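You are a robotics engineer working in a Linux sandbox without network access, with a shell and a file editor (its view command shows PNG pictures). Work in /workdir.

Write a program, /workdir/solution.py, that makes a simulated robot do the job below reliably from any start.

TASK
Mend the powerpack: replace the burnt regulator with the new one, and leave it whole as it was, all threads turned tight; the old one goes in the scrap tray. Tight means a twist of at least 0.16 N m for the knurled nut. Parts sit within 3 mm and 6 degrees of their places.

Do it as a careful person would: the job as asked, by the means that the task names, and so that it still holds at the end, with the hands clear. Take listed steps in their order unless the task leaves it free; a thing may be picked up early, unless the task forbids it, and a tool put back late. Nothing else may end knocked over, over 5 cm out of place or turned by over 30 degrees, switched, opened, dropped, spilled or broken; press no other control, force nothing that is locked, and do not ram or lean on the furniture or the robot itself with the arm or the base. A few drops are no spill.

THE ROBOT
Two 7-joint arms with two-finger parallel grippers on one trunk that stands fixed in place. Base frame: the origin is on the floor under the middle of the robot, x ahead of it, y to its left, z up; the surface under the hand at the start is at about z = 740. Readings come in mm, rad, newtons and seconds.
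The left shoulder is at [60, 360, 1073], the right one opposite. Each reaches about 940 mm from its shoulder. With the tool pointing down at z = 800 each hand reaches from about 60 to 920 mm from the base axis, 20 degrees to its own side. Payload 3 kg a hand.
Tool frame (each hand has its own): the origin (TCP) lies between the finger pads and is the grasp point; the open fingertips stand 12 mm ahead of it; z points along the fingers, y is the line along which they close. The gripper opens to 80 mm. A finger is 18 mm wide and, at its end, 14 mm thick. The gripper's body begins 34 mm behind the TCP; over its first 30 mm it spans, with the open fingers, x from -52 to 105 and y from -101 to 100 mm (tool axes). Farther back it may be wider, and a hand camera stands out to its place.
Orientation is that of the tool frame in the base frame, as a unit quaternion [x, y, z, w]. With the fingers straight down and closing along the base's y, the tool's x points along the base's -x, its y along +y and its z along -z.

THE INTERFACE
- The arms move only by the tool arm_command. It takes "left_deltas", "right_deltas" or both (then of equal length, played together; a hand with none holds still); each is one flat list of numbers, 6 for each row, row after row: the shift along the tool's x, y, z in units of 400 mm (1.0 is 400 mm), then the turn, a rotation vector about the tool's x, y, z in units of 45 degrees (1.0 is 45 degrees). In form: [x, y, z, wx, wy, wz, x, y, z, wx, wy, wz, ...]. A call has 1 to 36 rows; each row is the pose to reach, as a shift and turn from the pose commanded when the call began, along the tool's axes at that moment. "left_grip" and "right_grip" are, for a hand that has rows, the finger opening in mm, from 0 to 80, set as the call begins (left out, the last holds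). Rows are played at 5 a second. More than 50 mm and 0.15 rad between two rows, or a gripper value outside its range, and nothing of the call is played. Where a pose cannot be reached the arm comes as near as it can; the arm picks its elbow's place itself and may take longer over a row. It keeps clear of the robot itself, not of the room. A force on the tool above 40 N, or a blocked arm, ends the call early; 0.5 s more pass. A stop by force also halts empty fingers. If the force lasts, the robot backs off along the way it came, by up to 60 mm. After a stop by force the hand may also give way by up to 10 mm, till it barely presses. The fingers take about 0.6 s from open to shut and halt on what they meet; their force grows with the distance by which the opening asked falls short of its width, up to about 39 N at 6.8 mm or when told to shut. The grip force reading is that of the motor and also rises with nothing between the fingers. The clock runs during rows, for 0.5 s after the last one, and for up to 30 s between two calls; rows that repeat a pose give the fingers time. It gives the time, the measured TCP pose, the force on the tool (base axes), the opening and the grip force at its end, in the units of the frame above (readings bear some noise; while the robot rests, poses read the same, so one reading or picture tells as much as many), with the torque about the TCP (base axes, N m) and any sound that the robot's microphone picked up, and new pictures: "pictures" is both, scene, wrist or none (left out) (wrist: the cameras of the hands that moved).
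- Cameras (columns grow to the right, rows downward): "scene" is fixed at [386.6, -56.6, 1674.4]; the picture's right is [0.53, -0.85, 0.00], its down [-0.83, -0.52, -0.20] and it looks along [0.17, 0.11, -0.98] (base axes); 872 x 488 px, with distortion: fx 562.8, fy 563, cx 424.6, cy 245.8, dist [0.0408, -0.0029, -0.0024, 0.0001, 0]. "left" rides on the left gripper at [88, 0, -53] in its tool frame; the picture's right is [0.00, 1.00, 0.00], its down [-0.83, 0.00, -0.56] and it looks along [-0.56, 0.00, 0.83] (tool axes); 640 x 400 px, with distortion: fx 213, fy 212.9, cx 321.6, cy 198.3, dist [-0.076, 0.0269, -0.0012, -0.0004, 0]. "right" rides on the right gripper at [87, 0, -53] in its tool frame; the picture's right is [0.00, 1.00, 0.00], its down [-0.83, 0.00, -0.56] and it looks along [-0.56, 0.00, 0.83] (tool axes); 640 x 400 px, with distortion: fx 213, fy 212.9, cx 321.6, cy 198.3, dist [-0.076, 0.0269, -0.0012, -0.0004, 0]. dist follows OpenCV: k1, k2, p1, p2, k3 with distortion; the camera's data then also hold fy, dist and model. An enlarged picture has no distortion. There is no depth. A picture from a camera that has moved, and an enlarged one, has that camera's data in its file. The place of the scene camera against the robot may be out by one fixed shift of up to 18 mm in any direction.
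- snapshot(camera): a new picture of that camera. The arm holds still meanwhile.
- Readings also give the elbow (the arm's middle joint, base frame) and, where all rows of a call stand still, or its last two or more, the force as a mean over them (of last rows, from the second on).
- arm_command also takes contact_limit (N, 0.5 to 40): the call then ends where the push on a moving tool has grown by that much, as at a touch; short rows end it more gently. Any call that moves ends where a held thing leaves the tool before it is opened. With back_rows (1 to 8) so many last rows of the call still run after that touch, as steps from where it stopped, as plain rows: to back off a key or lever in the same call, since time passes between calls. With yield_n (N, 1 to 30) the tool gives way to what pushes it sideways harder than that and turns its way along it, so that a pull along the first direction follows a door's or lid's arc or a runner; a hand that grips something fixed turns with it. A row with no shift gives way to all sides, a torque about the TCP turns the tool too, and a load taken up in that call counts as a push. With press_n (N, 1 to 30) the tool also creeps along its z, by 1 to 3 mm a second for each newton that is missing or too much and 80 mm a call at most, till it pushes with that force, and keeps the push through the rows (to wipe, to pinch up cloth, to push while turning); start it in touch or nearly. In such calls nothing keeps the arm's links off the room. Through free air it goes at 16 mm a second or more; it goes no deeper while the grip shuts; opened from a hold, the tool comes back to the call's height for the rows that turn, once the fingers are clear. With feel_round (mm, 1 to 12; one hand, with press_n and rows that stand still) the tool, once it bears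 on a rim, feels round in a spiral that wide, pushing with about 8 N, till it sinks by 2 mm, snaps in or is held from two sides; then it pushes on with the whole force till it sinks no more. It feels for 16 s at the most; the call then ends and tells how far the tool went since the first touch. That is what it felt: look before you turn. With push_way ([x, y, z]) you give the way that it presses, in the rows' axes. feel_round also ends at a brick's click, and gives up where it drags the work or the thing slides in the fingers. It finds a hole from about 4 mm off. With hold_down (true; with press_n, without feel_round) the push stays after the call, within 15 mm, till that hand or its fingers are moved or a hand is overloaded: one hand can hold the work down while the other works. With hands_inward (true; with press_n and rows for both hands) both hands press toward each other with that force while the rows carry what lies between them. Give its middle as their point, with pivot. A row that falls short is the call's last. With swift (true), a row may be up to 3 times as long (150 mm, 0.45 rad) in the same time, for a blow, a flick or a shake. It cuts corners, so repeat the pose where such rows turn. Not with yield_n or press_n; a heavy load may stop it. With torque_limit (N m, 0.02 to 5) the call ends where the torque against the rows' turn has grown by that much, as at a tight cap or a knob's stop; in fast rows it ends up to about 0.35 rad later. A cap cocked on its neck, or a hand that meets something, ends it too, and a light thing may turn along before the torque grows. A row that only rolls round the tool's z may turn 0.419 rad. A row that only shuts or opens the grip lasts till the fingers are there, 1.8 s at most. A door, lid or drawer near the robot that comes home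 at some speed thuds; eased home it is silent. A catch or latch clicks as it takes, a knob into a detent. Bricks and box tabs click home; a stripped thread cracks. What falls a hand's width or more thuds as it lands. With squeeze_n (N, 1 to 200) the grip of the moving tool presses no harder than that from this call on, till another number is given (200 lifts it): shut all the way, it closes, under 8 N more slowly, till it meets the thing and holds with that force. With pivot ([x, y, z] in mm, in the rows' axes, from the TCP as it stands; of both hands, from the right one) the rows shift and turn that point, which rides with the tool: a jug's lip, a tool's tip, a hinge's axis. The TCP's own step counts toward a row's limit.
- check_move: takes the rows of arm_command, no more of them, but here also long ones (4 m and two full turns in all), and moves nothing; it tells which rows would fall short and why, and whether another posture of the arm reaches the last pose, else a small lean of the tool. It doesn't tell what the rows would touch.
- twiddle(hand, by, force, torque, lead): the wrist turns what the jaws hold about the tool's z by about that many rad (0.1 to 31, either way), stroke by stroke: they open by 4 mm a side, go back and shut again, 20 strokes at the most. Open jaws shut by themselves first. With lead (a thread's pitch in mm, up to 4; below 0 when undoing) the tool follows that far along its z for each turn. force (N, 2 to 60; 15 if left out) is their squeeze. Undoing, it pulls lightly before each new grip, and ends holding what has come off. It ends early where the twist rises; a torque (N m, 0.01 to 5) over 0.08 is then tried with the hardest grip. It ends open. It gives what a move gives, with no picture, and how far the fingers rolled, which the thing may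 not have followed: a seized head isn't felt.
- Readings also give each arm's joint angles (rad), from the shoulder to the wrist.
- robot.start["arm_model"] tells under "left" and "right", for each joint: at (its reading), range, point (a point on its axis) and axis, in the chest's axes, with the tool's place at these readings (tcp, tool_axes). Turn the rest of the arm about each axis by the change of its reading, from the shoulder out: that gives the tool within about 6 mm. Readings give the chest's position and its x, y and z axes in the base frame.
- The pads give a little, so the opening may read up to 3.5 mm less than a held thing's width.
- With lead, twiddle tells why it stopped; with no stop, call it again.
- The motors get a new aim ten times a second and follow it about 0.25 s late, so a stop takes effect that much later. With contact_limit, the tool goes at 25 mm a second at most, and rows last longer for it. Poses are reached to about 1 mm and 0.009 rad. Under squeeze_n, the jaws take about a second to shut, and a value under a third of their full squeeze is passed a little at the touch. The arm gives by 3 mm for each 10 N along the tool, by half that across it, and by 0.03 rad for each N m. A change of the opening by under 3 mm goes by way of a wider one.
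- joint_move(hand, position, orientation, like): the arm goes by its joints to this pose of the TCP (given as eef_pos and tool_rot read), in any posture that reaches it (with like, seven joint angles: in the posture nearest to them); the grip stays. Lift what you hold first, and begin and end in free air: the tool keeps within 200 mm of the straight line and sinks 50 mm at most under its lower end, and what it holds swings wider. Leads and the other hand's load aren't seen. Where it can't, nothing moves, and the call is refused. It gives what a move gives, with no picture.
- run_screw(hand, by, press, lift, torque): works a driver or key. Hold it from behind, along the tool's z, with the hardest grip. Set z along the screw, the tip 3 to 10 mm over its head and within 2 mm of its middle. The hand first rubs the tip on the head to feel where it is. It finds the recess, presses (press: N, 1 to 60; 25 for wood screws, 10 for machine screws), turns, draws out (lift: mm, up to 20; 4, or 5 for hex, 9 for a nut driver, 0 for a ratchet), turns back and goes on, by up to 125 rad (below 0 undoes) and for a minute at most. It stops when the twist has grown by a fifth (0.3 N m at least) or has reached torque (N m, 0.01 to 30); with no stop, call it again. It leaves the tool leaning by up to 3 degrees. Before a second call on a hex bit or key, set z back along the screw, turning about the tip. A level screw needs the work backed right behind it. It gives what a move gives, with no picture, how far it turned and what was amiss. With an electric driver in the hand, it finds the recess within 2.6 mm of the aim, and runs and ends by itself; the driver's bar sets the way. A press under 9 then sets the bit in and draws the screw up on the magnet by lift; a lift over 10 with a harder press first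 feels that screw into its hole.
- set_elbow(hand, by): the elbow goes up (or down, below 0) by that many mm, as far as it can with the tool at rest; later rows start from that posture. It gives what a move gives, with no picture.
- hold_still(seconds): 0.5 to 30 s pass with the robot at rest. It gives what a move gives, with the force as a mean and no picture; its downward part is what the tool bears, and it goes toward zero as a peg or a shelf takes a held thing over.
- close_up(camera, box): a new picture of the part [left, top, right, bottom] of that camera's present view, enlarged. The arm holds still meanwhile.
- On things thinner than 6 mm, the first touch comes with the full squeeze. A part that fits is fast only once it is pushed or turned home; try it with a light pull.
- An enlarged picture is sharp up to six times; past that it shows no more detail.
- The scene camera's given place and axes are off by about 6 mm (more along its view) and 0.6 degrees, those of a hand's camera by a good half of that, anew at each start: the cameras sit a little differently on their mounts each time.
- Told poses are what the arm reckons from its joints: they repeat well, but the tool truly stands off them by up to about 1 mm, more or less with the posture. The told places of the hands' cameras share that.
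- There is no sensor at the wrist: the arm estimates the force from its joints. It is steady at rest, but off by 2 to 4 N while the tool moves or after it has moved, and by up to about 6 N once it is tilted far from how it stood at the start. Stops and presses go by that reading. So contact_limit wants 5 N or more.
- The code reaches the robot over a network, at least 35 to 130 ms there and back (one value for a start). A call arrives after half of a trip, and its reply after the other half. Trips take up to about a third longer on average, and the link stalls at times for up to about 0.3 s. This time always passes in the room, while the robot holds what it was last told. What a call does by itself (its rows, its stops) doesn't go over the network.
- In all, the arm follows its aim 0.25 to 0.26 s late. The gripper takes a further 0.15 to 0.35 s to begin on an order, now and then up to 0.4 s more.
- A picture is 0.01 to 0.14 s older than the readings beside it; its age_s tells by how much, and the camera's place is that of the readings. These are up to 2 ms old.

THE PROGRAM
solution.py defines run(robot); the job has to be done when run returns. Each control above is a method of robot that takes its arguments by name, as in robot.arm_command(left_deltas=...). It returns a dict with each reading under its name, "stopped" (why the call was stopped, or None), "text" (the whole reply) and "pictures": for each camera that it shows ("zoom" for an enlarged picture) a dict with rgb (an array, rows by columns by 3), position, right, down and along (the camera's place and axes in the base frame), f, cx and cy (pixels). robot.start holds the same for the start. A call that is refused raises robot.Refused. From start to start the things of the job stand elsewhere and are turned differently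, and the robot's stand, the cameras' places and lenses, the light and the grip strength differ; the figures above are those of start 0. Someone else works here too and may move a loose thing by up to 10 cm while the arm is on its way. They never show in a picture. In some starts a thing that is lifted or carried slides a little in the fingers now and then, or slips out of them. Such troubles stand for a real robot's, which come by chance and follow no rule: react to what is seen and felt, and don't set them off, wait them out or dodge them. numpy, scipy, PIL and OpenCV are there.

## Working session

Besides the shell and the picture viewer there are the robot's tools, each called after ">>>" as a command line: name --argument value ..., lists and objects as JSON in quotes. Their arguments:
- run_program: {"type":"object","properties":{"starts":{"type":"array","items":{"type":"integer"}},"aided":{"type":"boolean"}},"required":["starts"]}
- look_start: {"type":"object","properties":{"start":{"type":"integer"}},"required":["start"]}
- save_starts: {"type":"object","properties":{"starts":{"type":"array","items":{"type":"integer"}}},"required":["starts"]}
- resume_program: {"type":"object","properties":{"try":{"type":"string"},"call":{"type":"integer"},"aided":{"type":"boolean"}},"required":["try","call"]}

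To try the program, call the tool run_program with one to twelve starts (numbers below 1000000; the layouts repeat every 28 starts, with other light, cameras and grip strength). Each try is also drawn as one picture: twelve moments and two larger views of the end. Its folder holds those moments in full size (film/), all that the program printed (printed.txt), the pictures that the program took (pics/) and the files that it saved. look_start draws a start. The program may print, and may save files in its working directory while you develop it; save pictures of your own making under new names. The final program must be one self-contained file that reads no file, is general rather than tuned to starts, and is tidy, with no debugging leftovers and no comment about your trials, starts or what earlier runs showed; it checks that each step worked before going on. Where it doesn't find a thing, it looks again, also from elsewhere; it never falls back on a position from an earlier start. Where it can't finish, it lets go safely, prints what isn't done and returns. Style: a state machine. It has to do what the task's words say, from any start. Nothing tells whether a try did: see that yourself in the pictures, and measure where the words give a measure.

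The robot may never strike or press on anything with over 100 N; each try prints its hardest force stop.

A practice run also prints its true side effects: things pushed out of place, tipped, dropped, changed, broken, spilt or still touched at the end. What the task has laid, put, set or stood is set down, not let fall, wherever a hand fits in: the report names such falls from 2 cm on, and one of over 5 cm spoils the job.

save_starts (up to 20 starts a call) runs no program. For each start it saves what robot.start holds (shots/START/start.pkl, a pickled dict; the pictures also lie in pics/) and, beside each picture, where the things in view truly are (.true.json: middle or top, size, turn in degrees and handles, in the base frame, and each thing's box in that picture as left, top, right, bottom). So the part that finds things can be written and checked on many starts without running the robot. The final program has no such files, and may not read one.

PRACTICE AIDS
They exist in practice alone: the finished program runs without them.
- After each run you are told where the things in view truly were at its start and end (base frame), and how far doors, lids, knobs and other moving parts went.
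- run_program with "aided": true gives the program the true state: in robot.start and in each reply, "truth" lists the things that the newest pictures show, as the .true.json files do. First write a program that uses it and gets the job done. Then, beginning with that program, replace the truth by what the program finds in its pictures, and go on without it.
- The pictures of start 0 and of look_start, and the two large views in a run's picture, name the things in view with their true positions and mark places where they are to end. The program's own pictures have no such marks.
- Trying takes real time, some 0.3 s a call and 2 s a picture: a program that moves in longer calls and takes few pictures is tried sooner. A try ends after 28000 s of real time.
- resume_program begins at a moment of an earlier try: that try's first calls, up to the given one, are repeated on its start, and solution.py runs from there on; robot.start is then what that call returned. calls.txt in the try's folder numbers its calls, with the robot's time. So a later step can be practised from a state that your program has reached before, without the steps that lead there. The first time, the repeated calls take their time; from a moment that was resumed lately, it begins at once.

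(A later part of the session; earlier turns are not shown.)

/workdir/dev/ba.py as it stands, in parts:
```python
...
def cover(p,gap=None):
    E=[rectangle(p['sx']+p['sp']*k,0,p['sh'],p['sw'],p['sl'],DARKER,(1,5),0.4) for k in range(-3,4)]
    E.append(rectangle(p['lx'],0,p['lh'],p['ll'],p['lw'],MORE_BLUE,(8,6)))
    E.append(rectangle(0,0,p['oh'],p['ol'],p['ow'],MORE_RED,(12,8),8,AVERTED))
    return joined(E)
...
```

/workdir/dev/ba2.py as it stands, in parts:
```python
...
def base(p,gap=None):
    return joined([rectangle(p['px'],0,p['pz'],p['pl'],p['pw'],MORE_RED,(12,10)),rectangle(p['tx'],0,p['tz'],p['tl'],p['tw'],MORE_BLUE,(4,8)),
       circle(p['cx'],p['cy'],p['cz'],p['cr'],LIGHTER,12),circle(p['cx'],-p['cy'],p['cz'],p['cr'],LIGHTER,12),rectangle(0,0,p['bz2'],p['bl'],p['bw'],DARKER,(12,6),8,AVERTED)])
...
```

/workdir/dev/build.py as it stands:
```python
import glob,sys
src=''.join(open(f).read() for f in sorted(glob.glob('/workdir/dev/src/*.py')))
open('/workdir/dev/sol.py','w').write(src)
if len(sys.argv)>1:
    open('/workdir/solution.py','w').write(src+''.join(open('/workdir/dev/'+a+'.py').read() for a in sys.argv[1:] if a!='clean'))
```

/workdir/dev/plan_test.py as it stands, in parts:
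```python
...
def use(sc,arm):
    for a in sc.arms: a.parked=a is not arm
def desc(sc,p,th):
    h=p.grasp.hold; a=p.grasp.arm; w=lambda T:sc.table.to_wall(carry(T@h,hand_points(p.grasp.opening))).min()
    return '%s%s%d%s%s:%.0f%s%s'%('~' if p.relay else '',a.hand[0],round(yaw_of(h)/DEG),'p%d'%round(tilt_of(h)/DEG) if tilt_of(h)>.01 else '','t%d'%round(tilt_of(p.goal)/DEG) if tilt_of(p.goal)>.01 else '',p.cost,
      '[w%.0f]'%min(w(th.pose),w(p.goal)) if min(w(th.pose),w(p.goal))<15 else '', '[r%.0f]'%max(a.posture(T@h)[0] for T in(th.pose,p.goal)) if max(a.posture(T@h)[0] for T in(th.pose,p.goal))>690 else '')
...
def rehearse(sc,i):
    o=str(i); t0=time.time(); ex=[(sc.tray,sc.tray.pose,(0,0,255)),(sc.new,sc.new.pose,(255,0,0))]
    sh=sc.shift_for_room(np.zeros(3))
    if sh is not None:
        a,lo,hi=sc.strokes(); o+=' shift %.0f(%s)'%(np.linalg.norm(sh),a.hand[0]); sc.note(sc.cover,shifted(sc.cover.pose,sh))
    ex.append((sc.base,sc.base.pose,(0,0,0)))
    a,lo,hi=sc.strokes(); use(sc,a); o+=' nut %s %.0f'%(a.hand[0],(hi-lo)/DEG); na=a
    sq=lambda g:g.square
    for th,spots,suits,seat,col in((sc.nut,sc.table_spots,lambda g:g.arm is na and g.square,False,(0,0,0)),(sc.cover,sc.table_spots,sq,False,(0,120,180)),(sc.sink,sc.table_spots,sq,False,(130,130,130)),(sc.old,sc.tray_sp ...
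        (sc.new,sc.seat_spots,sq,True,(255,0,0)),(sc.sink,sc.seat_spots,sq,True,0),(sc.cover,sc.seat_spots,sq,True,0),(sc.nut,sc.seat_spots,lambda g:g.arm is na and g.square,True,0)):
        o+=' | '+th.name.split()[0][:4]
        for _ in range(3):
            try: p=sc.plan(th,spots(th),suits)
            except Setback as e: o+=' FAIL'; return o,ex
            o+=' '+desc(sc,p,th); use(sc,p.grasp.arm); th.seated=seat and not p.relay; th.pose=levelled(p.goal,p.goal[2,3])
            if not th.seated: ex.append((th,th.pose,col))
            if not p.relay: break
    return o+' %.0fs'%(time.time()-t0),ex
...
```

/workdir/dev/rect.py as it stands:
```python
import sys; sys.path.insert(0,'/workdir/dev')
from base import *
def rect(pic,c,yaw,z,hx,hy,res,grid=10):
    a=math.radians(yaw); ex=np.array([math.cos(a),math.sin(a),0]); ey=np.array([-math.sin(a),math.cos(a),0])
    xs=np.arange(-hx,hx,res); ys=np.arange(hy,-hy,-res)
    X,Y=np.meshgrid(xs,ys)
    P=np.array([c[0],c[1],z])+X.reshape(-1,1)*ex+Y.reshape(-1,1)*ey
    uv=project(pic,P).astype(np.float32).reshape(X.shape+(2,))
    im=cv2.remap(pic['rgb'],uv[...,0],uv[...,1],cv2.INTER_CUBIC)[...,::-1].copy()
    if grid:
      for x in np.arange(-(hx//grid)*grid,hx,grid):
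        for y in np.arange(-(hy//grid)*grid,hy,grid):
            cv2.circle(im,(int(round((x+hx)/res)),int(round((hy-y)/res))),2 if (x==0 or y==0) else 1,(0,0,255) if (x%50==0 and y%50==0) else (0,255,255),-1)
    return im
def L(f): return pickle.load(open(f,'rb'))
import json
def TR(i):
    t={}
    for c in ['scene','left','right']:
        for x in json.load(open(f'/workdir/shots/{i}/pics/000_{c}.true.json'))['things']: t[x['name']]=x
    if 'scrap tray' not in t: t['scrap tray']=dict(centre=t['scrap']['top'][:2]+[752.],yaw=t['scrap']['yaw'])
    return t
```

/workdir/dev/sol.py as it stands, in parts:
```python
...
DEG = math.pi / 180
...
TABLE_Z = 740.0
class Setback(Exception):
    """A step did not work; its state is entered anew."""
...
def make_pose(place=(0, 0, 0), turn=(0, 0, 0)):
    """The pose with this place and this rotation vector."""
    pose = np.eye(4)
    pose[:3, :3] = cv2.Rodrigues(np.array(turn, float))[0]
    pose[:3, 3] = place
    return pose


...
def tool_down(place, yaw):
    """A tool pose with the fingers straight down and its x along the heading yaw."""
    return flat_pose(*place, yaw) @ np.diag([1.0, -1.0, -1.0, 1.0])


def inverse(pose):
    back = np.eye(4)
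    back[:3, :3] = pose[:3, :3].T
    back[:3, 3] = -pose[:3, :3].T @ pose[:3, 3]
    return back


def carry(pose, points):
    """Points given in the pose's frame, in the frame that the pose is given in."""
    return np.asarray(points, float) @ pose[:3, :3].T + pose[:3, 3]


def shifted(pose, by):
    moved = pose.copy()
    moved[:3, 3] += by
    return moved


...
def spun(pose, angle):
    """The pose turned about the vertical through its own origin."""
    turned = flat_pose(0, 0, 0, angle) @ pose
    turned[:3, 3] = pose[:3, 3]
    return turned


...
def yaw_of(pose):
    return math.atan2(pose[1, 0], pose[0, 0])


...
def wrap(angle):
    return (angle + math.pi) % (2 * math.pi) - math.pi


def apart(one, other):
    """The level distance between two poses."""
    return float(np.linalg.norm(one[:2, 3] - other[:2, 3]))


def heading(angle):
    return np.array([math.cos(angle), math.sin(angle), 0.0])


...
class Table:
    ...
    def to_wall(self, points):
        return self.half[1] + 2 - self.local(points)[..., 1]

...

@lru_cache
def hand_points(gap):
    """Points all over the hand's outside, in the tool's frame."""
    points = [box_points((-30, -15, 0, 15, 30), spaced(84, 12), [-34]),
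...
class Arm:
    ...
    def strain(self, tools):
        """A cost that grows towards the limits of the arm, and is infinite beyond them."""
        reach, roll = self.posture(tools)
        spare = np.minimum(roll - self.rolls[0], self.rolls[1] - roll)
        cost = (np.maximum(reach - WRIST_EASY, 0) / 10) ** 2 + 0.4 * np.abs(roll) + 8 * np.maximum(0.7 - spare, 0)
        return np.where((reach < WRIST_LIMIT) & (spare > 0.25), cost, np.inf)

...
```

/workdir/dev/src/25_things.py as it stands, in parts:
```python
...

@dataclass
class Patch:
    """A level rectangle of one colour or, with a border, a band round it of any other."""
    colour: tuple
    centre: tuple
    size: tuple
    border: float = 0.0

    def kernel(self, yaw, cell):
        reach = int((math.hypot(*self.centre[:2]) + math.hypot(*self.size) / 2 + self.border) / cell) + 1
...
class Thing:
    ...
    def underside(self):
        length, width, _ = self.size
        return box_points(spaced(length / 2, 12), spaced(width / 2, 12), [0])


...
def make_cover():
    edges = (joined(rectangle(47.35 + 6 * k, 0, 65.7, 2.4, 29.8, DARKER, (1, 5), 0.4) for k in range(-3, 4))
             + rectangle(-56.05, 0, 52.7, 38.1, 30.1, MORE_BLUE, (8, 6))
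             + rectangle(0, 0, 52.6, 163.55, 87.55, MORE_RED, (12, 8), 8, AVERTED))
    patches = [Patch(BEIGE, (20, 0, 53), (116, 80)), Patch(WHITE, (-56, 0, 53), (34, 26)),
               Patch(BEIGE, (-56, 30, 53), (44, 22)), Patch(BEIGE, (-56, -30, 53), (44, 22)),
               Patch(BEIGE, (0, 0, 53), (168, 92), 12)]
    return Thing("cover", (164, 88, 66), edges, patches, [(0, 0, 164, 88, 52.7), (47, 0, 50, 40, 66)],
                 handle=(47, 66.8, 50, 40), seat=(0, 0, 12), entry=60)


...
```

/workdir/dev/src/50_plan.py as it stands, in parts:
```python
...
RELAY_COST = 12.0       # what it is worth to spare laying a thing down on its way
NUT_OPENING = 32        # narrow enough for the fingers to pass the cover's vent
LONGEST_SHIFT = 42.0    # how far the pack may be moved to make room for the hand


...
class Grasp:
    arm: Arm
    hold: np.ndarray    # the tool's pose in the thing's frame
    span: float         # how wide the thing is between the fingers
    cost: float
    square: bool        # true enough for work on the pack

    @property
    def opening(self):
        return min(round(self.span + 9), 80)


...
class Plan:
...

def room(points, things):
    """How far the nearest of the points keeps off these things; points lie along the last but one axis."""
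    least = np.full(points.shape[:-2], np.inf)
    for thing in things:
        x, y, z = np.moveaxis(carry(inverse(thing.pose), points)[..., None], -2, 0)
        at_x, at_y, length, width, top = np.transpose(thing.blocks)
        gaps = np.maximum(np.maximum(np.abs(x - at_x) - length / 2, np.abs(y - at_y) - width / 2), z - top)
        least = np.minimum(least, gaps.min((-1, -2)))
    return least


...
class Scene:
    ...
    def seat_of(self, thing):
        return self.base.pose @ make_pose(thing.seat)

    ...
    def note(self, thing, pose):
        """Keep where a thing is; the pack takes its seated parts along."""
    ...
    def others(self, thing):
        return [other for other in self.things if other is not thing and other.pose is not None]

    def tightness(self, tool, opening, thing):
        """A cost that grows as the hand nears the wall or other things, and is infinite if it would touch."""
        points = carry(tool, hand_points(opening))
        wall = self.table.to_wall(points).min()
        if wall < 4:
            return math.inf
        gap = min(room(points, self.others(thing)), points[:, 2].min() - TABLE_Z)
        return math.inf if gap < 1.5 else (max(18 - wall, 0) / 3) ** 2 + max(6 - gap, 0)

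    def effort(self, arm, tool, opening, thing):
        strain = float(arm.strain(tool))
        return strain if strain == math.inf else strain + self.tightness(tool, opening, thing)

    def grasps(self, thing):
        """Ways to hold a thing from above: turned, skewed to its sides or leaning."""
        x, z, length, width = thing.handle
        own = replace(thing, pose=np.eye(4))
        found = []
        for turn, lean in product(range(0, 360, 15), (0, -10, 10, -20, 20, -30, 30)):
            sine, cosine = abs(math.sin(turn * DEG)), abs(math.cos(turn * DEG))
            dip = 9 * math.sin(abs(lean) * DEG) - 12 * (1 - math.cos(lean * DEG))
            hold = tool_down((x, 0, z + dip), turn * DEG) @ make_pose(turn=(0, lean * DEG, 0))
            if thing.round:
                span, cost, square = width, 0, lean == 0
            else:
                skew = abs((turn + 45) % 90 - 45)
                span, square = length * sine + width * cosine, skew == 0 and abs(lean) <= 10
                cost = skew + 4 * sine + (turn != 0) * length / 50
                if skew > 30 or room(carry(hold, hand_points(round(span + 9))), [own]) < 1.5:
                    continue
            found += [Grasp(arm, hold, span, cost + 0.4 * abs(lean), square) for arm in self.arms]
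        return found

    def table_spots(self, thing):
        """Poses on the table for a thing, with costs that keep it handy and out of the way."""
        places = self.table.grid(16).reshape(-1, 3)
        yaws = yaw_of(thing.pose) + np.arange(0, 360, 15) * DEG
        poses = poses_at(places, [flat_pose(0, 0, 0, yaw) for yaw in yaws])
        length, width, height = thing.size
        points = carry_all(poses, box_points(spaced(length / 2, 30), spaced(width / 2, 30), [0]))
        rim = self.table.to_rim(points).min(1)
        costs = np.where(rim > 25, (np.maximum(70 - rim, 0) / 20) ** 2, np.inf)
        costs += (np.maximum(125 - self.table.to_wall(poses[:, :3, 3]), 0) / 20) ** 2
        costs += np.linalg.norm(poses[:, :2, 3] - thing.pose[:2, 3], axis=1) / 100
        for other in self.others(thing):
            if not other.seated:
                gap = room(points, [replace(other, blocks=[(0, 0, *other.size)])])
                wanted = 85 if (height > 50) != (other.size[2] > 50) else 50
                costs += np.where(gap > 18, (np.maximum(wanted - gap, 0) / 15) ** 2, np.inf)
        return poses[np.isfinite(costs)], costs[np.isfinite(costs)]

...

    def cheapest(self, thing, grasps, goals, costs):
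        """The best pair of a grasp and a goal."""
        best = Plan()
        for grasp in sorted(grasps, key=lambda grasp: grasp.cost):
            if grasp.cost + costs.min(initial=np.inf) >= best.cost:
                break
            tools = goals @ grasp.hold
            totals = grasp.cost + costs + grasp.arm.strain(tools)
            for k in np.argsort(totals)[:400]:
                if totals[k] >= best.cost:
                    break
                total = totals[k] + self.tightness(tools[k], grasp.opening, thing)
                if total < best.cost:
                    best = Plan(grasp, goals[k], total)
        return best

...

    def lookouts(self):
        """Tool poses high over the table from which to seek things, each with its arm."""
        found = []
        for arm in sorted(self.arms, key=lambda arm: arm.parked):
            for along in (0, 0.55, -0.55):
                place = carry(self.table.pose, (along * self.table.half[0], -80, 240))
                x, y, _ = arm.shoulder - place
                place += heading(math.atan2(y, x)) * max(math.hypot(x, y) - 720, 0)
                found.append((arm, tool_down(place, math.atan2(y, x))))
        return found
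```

```bash
cd /workdir && python3 - <<'E'
p='dev/src/50_plan.py'; s=open(p).read()
s=s.replace('''LONGEST_SHIFT = 42.0    # how far the pack may be moved to make room for the hand
''','''LONGEST_SHIFT = 45.0    # how far the pack may be moved to make room for the hand
''')
s=s.replace('''    hold: np.ndarray    # the tool's pose in the thing's frame
    span: float         # how wide the thing is between the fingers
    cost: float
    square: bool        # true enough for work on the pack

    @property
    def opening(self):
        return min(round(self.span + 9), 80)
''','''    hold: np.ndarray    # the tool's pose in the thing's frame, once the fingers are shut
    width: float        # of the thing between the shut fingers
    opening: int
    skew: float         # how far the fingers turn the thing as they shut
    upright: bool       # leans little enough for work on the pack
    cost: float

    def tool(self, pose):
        """Where the open hand goes to take a thing at this pose."""
        return spun(pose @ self.hold, self.skew)
''')
s=s.replace('''        gaps = np.maximum(np.maximum(np.abs(x - at_x) - length / 2, np.abs(y - at_y) - width / 2), z - top)
''','''        beside = np.maximum(np.abs(x - at_x) - length / 2, np.abs(y - at_y) - width / 2)
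        gaps = np.maximum(beside, HEIGHT_WORTH * (z - top))
''')
s=s.replace('''NUT_OPENING = 32 ''','''HEIGHT_WORTH = 2.5      # heights are known better than places, so a gap over a thing counts for more
NUT_OPENING = 32 ''')
s=s.replace("points[:, 2].min() - TABLE_Z)","HEIGHT_WORTH * (points[:, 2].min() - TABLE_Z))")
a=s.index("    def grasps(self, thing):"); b=s.index("    def table_spots")
s=s[:a]+'''    def grasps(self, thing):
        """Ways to hold a thing from above: turned, skewed to its sides or leaning."""
        x, z, length, width = thing.handle
        own = replace(thing, pose=np.eye(4))
        turns, skews = (range(0, 360, 15), [0]) if thing.round else (range(0, 360, 90), range(-30, 31, 15))
        found = []
        for turn, skew, lean in product(turns, skews, (0, -10, 10, -20, 20, -30, 30)):
            dip = 9 * math.sin(abs(lean) * DEG) - 12 * (1 - math.cos(lean * DEG))
            hold = tool_down((x, 0, z + dip), turn * DEG) @ make_pose(turn=(0, lean * DEG, 0))
            lengthwise = turn % 180 == 90 and not thing.round
            between, beside = (length, width) if lengthwise else (width, length)
            opening = round(between * math.cos(skew * DEG) + beside * math.sin(abs(skew) * DEG) + 9)
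            if room(carry(spun(hold, skew * DEG), hand_points(opening)), [own]) > 1.5:
                cost = 0.4 * abs(lean) + abs(skew) + 7 * lengthwise + (turn != 0) * x / 25
                found += [Grasp(arm, hold, between, opening, skew * DEG, abs(lean) <= 10, cost)
                          for arm in self.arms]
        return found

'''+s[b:]
a=s.index("    def cheapest("); b=s.index("    def lookouts")
s=s[:a]+'''    def takes(self, thing):
        """The grasps that can take a thing where it lies, with what that costs."""
        grasps = [replace(grasp, cost=grasp.cost + 3 * grasp.arm.parked
                          + self.effort(grasp.arm, grasp.tool(thing.pose), grasp.opening, thing))
                  for grasp in self.grasps(thing) if not (thing.seated and grasp.skew)]
        return [grasp for grasp in grasps if grasp.cost < math.inf]

    def cheapest(self, thing, grasps, goals, costs, extra=lambda k: 0):
        """The best pair of a grasp and a goal; extra gives a further cost of the k-th goal."""
        best = Plan()
        for grasp in sorted(grasps, key=lambda grasp: grasp.cost):
            if grasp.cost + costs.min(initial=np.inf) >= best.cost:
                break
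            tools = goals @ grasp.hold
            totals = grasp.cost + costs + grasp.arm.strain(tools)
            for k in np.argsort(totals)[:400]:
                if totals[k] >= best.cost:
                    break
                total = totals[k] + self.tightness(tools[k], round(grasp.width + 9), thing)
                if total < best.cost and total + extra(k) < best.cost:
                    best = Plan(grasp, goals[k], total + extra(k))
        return best

    def plan(self, thing, spots, suits):
        """How to bring a thing to one of the spots by a grasp that suits, or else to a handier place."""
        takes = [grasp for grasp in self.takes(thing) if grasp.upright or not thing.seated]
        direct = self.cheapest(thing, filter(suits, takes), *spots)
        if direct.cost < RELAY_COST:
            return direct
        stops, costs = self.table_spots(thing)
        seconds = [grasp for grasp in self.grasps(thing) if grasp.upright and not grasp.skew and suits(grasp)]
        onward = np.array([self.cheapest(thing, [grasp], *spots).cost + grasp.arm.strain(stops @ grasp.hold)
                           for grasp in seconds])

        @lru_cache(None)
        def cramped(k):
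            grasp = seconds[np.argmin(onward[:, k])]
            return self.tightness(stops[k] @ grasp.hold, grasp.opening, thing)

        relay = self.cheapest(thing, takes, stops, costs + onward.min(0) + RELAY_COST, cramped)
        best = min(direct, replace(relay, relay=True), key=lambda plan: plan.cost)
        if best.grasp is None:
            raise Setback(f"no hand can move the {thing.name} from where it lies")
        return best

    def strokes(self):
        """The best way to turn the nut."""
        place = carry(self.seat_of(self.nut), (0, 0, self.nut.handle[1]))
        best = Strokes()
        for arm in self.arms:
            x, y, _ = arm.shoulder - place
            yaws = math.atan2(y, x) + np.arange(*arm.rolls, 5 * DEG)
            costs = [self.effort(arm, tool_down(place, yaw), NUT_OPENING, self.nut) for yaw in yaws]
            for first, steps in product(range(len(yaws)), range(6, 32)):
                cost = max(costs[first:first + steps + 1]) + 200 / steps + 2 * arm.parked
                if first + steps < len(yaws) and cost < best.cost:
                    best = Strokes(arm, yaws[first], yaws[first + steps], cost)
        return best

    def handiness(self):
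        """What the hardest work on the pack costs where it stands: the regulator and the nut."""
        swap = min(grasp.arm.strain(tool) + self.wall_cost(carry(tool, hand_points(grasp.opening)))
                   for grasp in self.grasps(self.old) if grasp.cost < 2
                   for tool in [grasp.tool(self.seat_of(self.old))])
        return swap + self.strokes().cost

    def roomier_place(self, home):
        """A pose of the pack near its home that lets the hands in, or None if it stands well enough."""
        anchor, now = self.anchor(), self.base.pose
        least, best = self.handiness() - 8, None
        if least < 16:
            return None
        loose = [thing for thing in self.others(self.base) if not thing.seated]
        stood = anchor.pose
        for turn, length, spin in product(range(-75, 76, 25), (15, 30, LONGEST_SHIFT), (0, -15, 15)):
            shift = heading(yaw_of(self.table.pose) - math.pi / 2 + turn * DEG) * length
            pose = shifted(spun(home, spin * DEG), shift)
            if room(carry(pose, self.base.underside()), loose) > 8:
                self.note(anchor, pose @ inverse(now) @ stood)
                cost = self.handiness() + 0.1 * length + 0.1 * abs(spin)
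                if cost < least:
                    least, best = cost, pose
        self.note(anchor, stood)
        return best

'''+s[b:]
s=s.replace('''def room(points''','''@dataclass
class Strokes:
    arm: Arm = None
    first: float = 0.0  # the tool's heading where an undoing stroke begins
    last: float = 0.0   # and where it ends
    cost: float = math.inf


def room(points''')
a=s.index("    def tightness("); b=s.index("    def effort")
s=s[:a]+'''    def wall_cost(self, points):
        wall = self.table.to_wall(points).min()
        return math.inf if wall < 4 else (max(18 - wall, 0) / 3) ** 2

    def tightness(self, tool, opening, thing):
        """A cost that grows as the hand nears the wall or other things, and is infinite if it would touch."""
        points = carry(tool, hand_points(opening))
        gap = min(room(points, self.others(thing)), HEIGHT_WORTH * (points[:, 2].min() - TABLE_Z))
        return math.inf if gap < 1.5 else self.wall_cost(points) + max(6 - gap, 0)

'''+s[b:]
s=s.replace('''    def grasps(self, thing):
        """Ways''','''    @lru_cache
    def grasps(self, thing):
        """Ways''')
open(p,'w').write(s)
p='dev/src/25_things.py'; s=open(p).read()
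s=s.replace("entry=60","entry=11"); open(p,'w').write(s)

p='dev/plan_test.py'; s=open(p).read()
a=s.index("    sh=sc.shift"); b=s.index("    for th,spots,suits")
s=s[:a]+'''    home=sc.base.pose; sh=sc.roomier_place(home)
    if sh is not None:
        ex.append((sc.base,home,(200,200,200))); h0=sc.handiness()
        g=sh@make_pose(sc.nut.seat); p=sc.cheapest(sc.nut,sc.takes(sc.nut),g[None],np.zeros(1))
        o+=' shift %.0f %.0f(%s)'%(apart(sh,home),wrap(yaw_of(sh)-yaw_of(home))/DEG,desc(sc,p,sc.nut) if p.grasp else 'NONE'); sc.note(sc.cover,sh@make_pose(sc.cover.seat)); o+=' %.0f>%.0f'%(h0,sc.handiness())
    else: o+=' h%.0f'%sc.handiness()
    ex.append((sc.base,sc.base.pose,(0,0,0)))
    st=sc.strokes(); a=st.arm; use(sc,a); o+=' nut %s %.0f'%(a.hand[0],(st.last-st.first)/DEG); na=a
    sq=lambda g:g.upright
'''+s[b:]
s=s.replace("g.square","g.upright").replace("'%s%s%d%s%s:%.0f%s%s'%('~' if p.relay else '',a.hand[0],round(yaw_of(h)/DEG),","'%s%s%d%s%s%s:%.0f%s%s'%('~' if p.relay else '',a.hand[0],round(yaw_of(h)/DEG),'s%d'%round(p.grasp.skew/DEG) if p.grasp.skew else '',")
open(p,'w').write(s)
E
python3 dev/build.py; time python3 dev/plan_test.py 2>&1 | cut -c1-260
```

```text
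0 h20 nut r 80 | knur r-45:5 | cove l0:13 | heat l0:2 | burn l0:0 | new l180:1 | heat l0:0 | cove l0:1 | knur r-45:6 1s
1 h11 nut l 120 | knur l-45:2 | cove l0:4 | heat l0:2 | burn l0:1 | new l0:1 | heat l0:0 | cove l0:0 | knur l-45:0 1s
2 h9 nut r 155 | knur r-15:2 | cove r0:4 | heat r0:3 | burn l0t24:9 | new l180:1 | heat l180:1 | cove r0:3 | knur r-15:0 1s
3 h9 nut r 155 | knur r-15:2 | cove r0:12 | heat r0:2 | burn r0:0 | new r0:0 | heat r0:0 | cove r0:1 | knur r-15:0 1s
4 shift 30 0(l-135:0) inf>9 nut l 155 | knur l-135:2 | cove l180:8 | heat l180:3 | burn l180:2 | new ~l0:14 l180:3 | heat l180:1 | cove l180:3 | knur l-135:0 3s
5 h9 nut r 155 | knur r0:2 | cove r0:19 | heat r0:2 | burn l0t24:11 | new r0p10:8 | heat r0:0 | cove r0:0 | knur r0:0 1s
6 h9 nut l 155 | knur l-135:2 | cove r0:9 | heat r0:3 | burn l180t24:9 | new r0:6[w14] | heat r0:1 | cove r0:1 | knur l-135:3 1s
7 h8 nut l 155 | knur l-135:2 | cove l180:19 | heat l180:4 | burn l180:1 | new ~l90p20:43[w11] l180:2 | heat l180:1 | cove l180:3 | knur l-135:0 1s
8 shift 45 -15(l-90:1) inf>9 nut l 155 | knur l-45:2 | cove l0:4 | heat l0:7 | burn l0:1 | new l0:1 | heat l0:2 | cove l0:1 | knur l-45:0 2s
9 h9 nut r 155 | knur r15:2 | cove r0:6 | heat r0:4 | burn r0:0 | new r180:1 | heat r0:0 | cove r0:0 | knur r15:0 1s
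10 h9 nut r 155 | knur r-45:2 | cove r0p10:22 | heat r0:5 | burn l180t8:7 | new r0:4 | heat r0:1 | cove r0p10:6 | knur r-45:0 1s
11 h9 nut l 155 | knur l-45:2 | cove l0:4 | heat l180:4 | burn l180t24:6 | new ~l-90p10:33 l180:1 | heat l180:1 | cove l0:2 | knur l-45:0 1s
12 h9 nut l 155 | knur l-45:2 | cove l0:3 | heat l0:5 | burn l0t8:3 | new l0p10:10 | heat l0:1 | cove l0:1 | knur l-75:0 1s
13 h9 nut r 155 | knur r-45:2 | cove l180:29 | heat l180:3 | burn l180:1 | new l180:1 | heat l180:0 | cove l180:3 | knur r-45:3 1s
14 h9 nut r 155 | knur r-45:2 | cove r0:13 | heat r0:6 | burn l180:4 | new ~l90:24 l180:0 | heat l180:1 | cove l180:3 | knur r-45:3 1s
15 h9 nut r 155 | knur r-15:2 | cove r0:7 | heat r0:2 | burn l0t8:8 | new l0:3 | heat r0:3 | cove r0:1 | knur r-15:0 1s
16 shift 45 0(r-90:2) inf>9 nut r 155 | knur r-15:2 | cove r0:3 | heat r0:6 | burn l0p10:13[r693] | new r180:8 | heat r0:0 | cove r0:1 | knur r-15:0 2s
17 h9 nut r 155 | knur r15:2 | cove r0:10 | heat r0:3 | burn l0t8:6 | new ~l-90:23 l0:1 | heat r0:3 | cove r0:0 | knur r15:0 1s
18 h17 nut r 105 | knur r-45:2 | cove r0:19[w13] | heat r0:6[w13] | burn r0:4[w13] | new ~r180:20 r0:3[w13] | heat r0:3[w13] | cove r0:7[w13] | knur r-45:0 1s
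19 h9 nut l 155 | knur l-135:2 | cove l180:10 | heat l180:5 | burn l180t8:3 | new ~r180:25 r0:3 | heat l180:4 | cove l180:2 | knur l-135:0 1s
20 shift 30 -15(l-90:1) inf>10 nut l 155 | knur l-135:2 | cove l180:6[w14] | heat l180:5[w15] | burn l180:2[w15] | new l180:13[w8] | heat l180:2[w15] | cove l180:4[w14] | knur l-135:0 2s
21 h9 nut r 155 | knur r-15:2 | cove r0:11 | heat r0:2 | burn l180t8:6 | new l180:1 | heat l0:1 | cove r0:4 | knur r0:0 1s
22 h9 nut l 155 | knur l-135:2 | cove l180p10:30 | heat l180:4 | burn l180:1 | new r0:4 | heat l180:4 | cove l180p10:8 | knur l-135:0 1s
23 h9 nut l 155 | knur l-45:2 | cove l0:8 | heat l0:4 | burn l0t8:3 | new ~r-90:24 r0:1 | heat l0:4 | cove l0:0 | knur l-45:0 1s
24 h20 nut l 100 | knur l-45:2 | cove l0:16[w10] | heat l-90:10 | burn l0:9[w10] | new l180:8[w10] | heat l-90:7 | cove l0:8[w10] | knur l-45:1 1s
25 h9 nut l 155 | knur l-135:2 | cove l180:23 | heat l180:3 | burn l180:1 | new l180:1 | heat l180:1 | cove l180:3 | knur l-135:0 1s
26 h9 nut r 155 | knur r-45:2 | cove r0:12 | heat r0:4 | burn ~r0:42 l0p10t24:20[r691] | new r0p10:9 | heat r0:1 | cove r0:1 | knur r-45:0 1s
27 shift 45 0(NONE) inf>9 nut r 155 | knur r0:2 | cove r0:3 | heat r0:4 | burn l0p10:13[r691] | new r0:3 | heat r0:0 | cove r0:1 | knur r0:0 2s
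real	0m29.732s
user	0m29.069s
sys	0m0.840s
```

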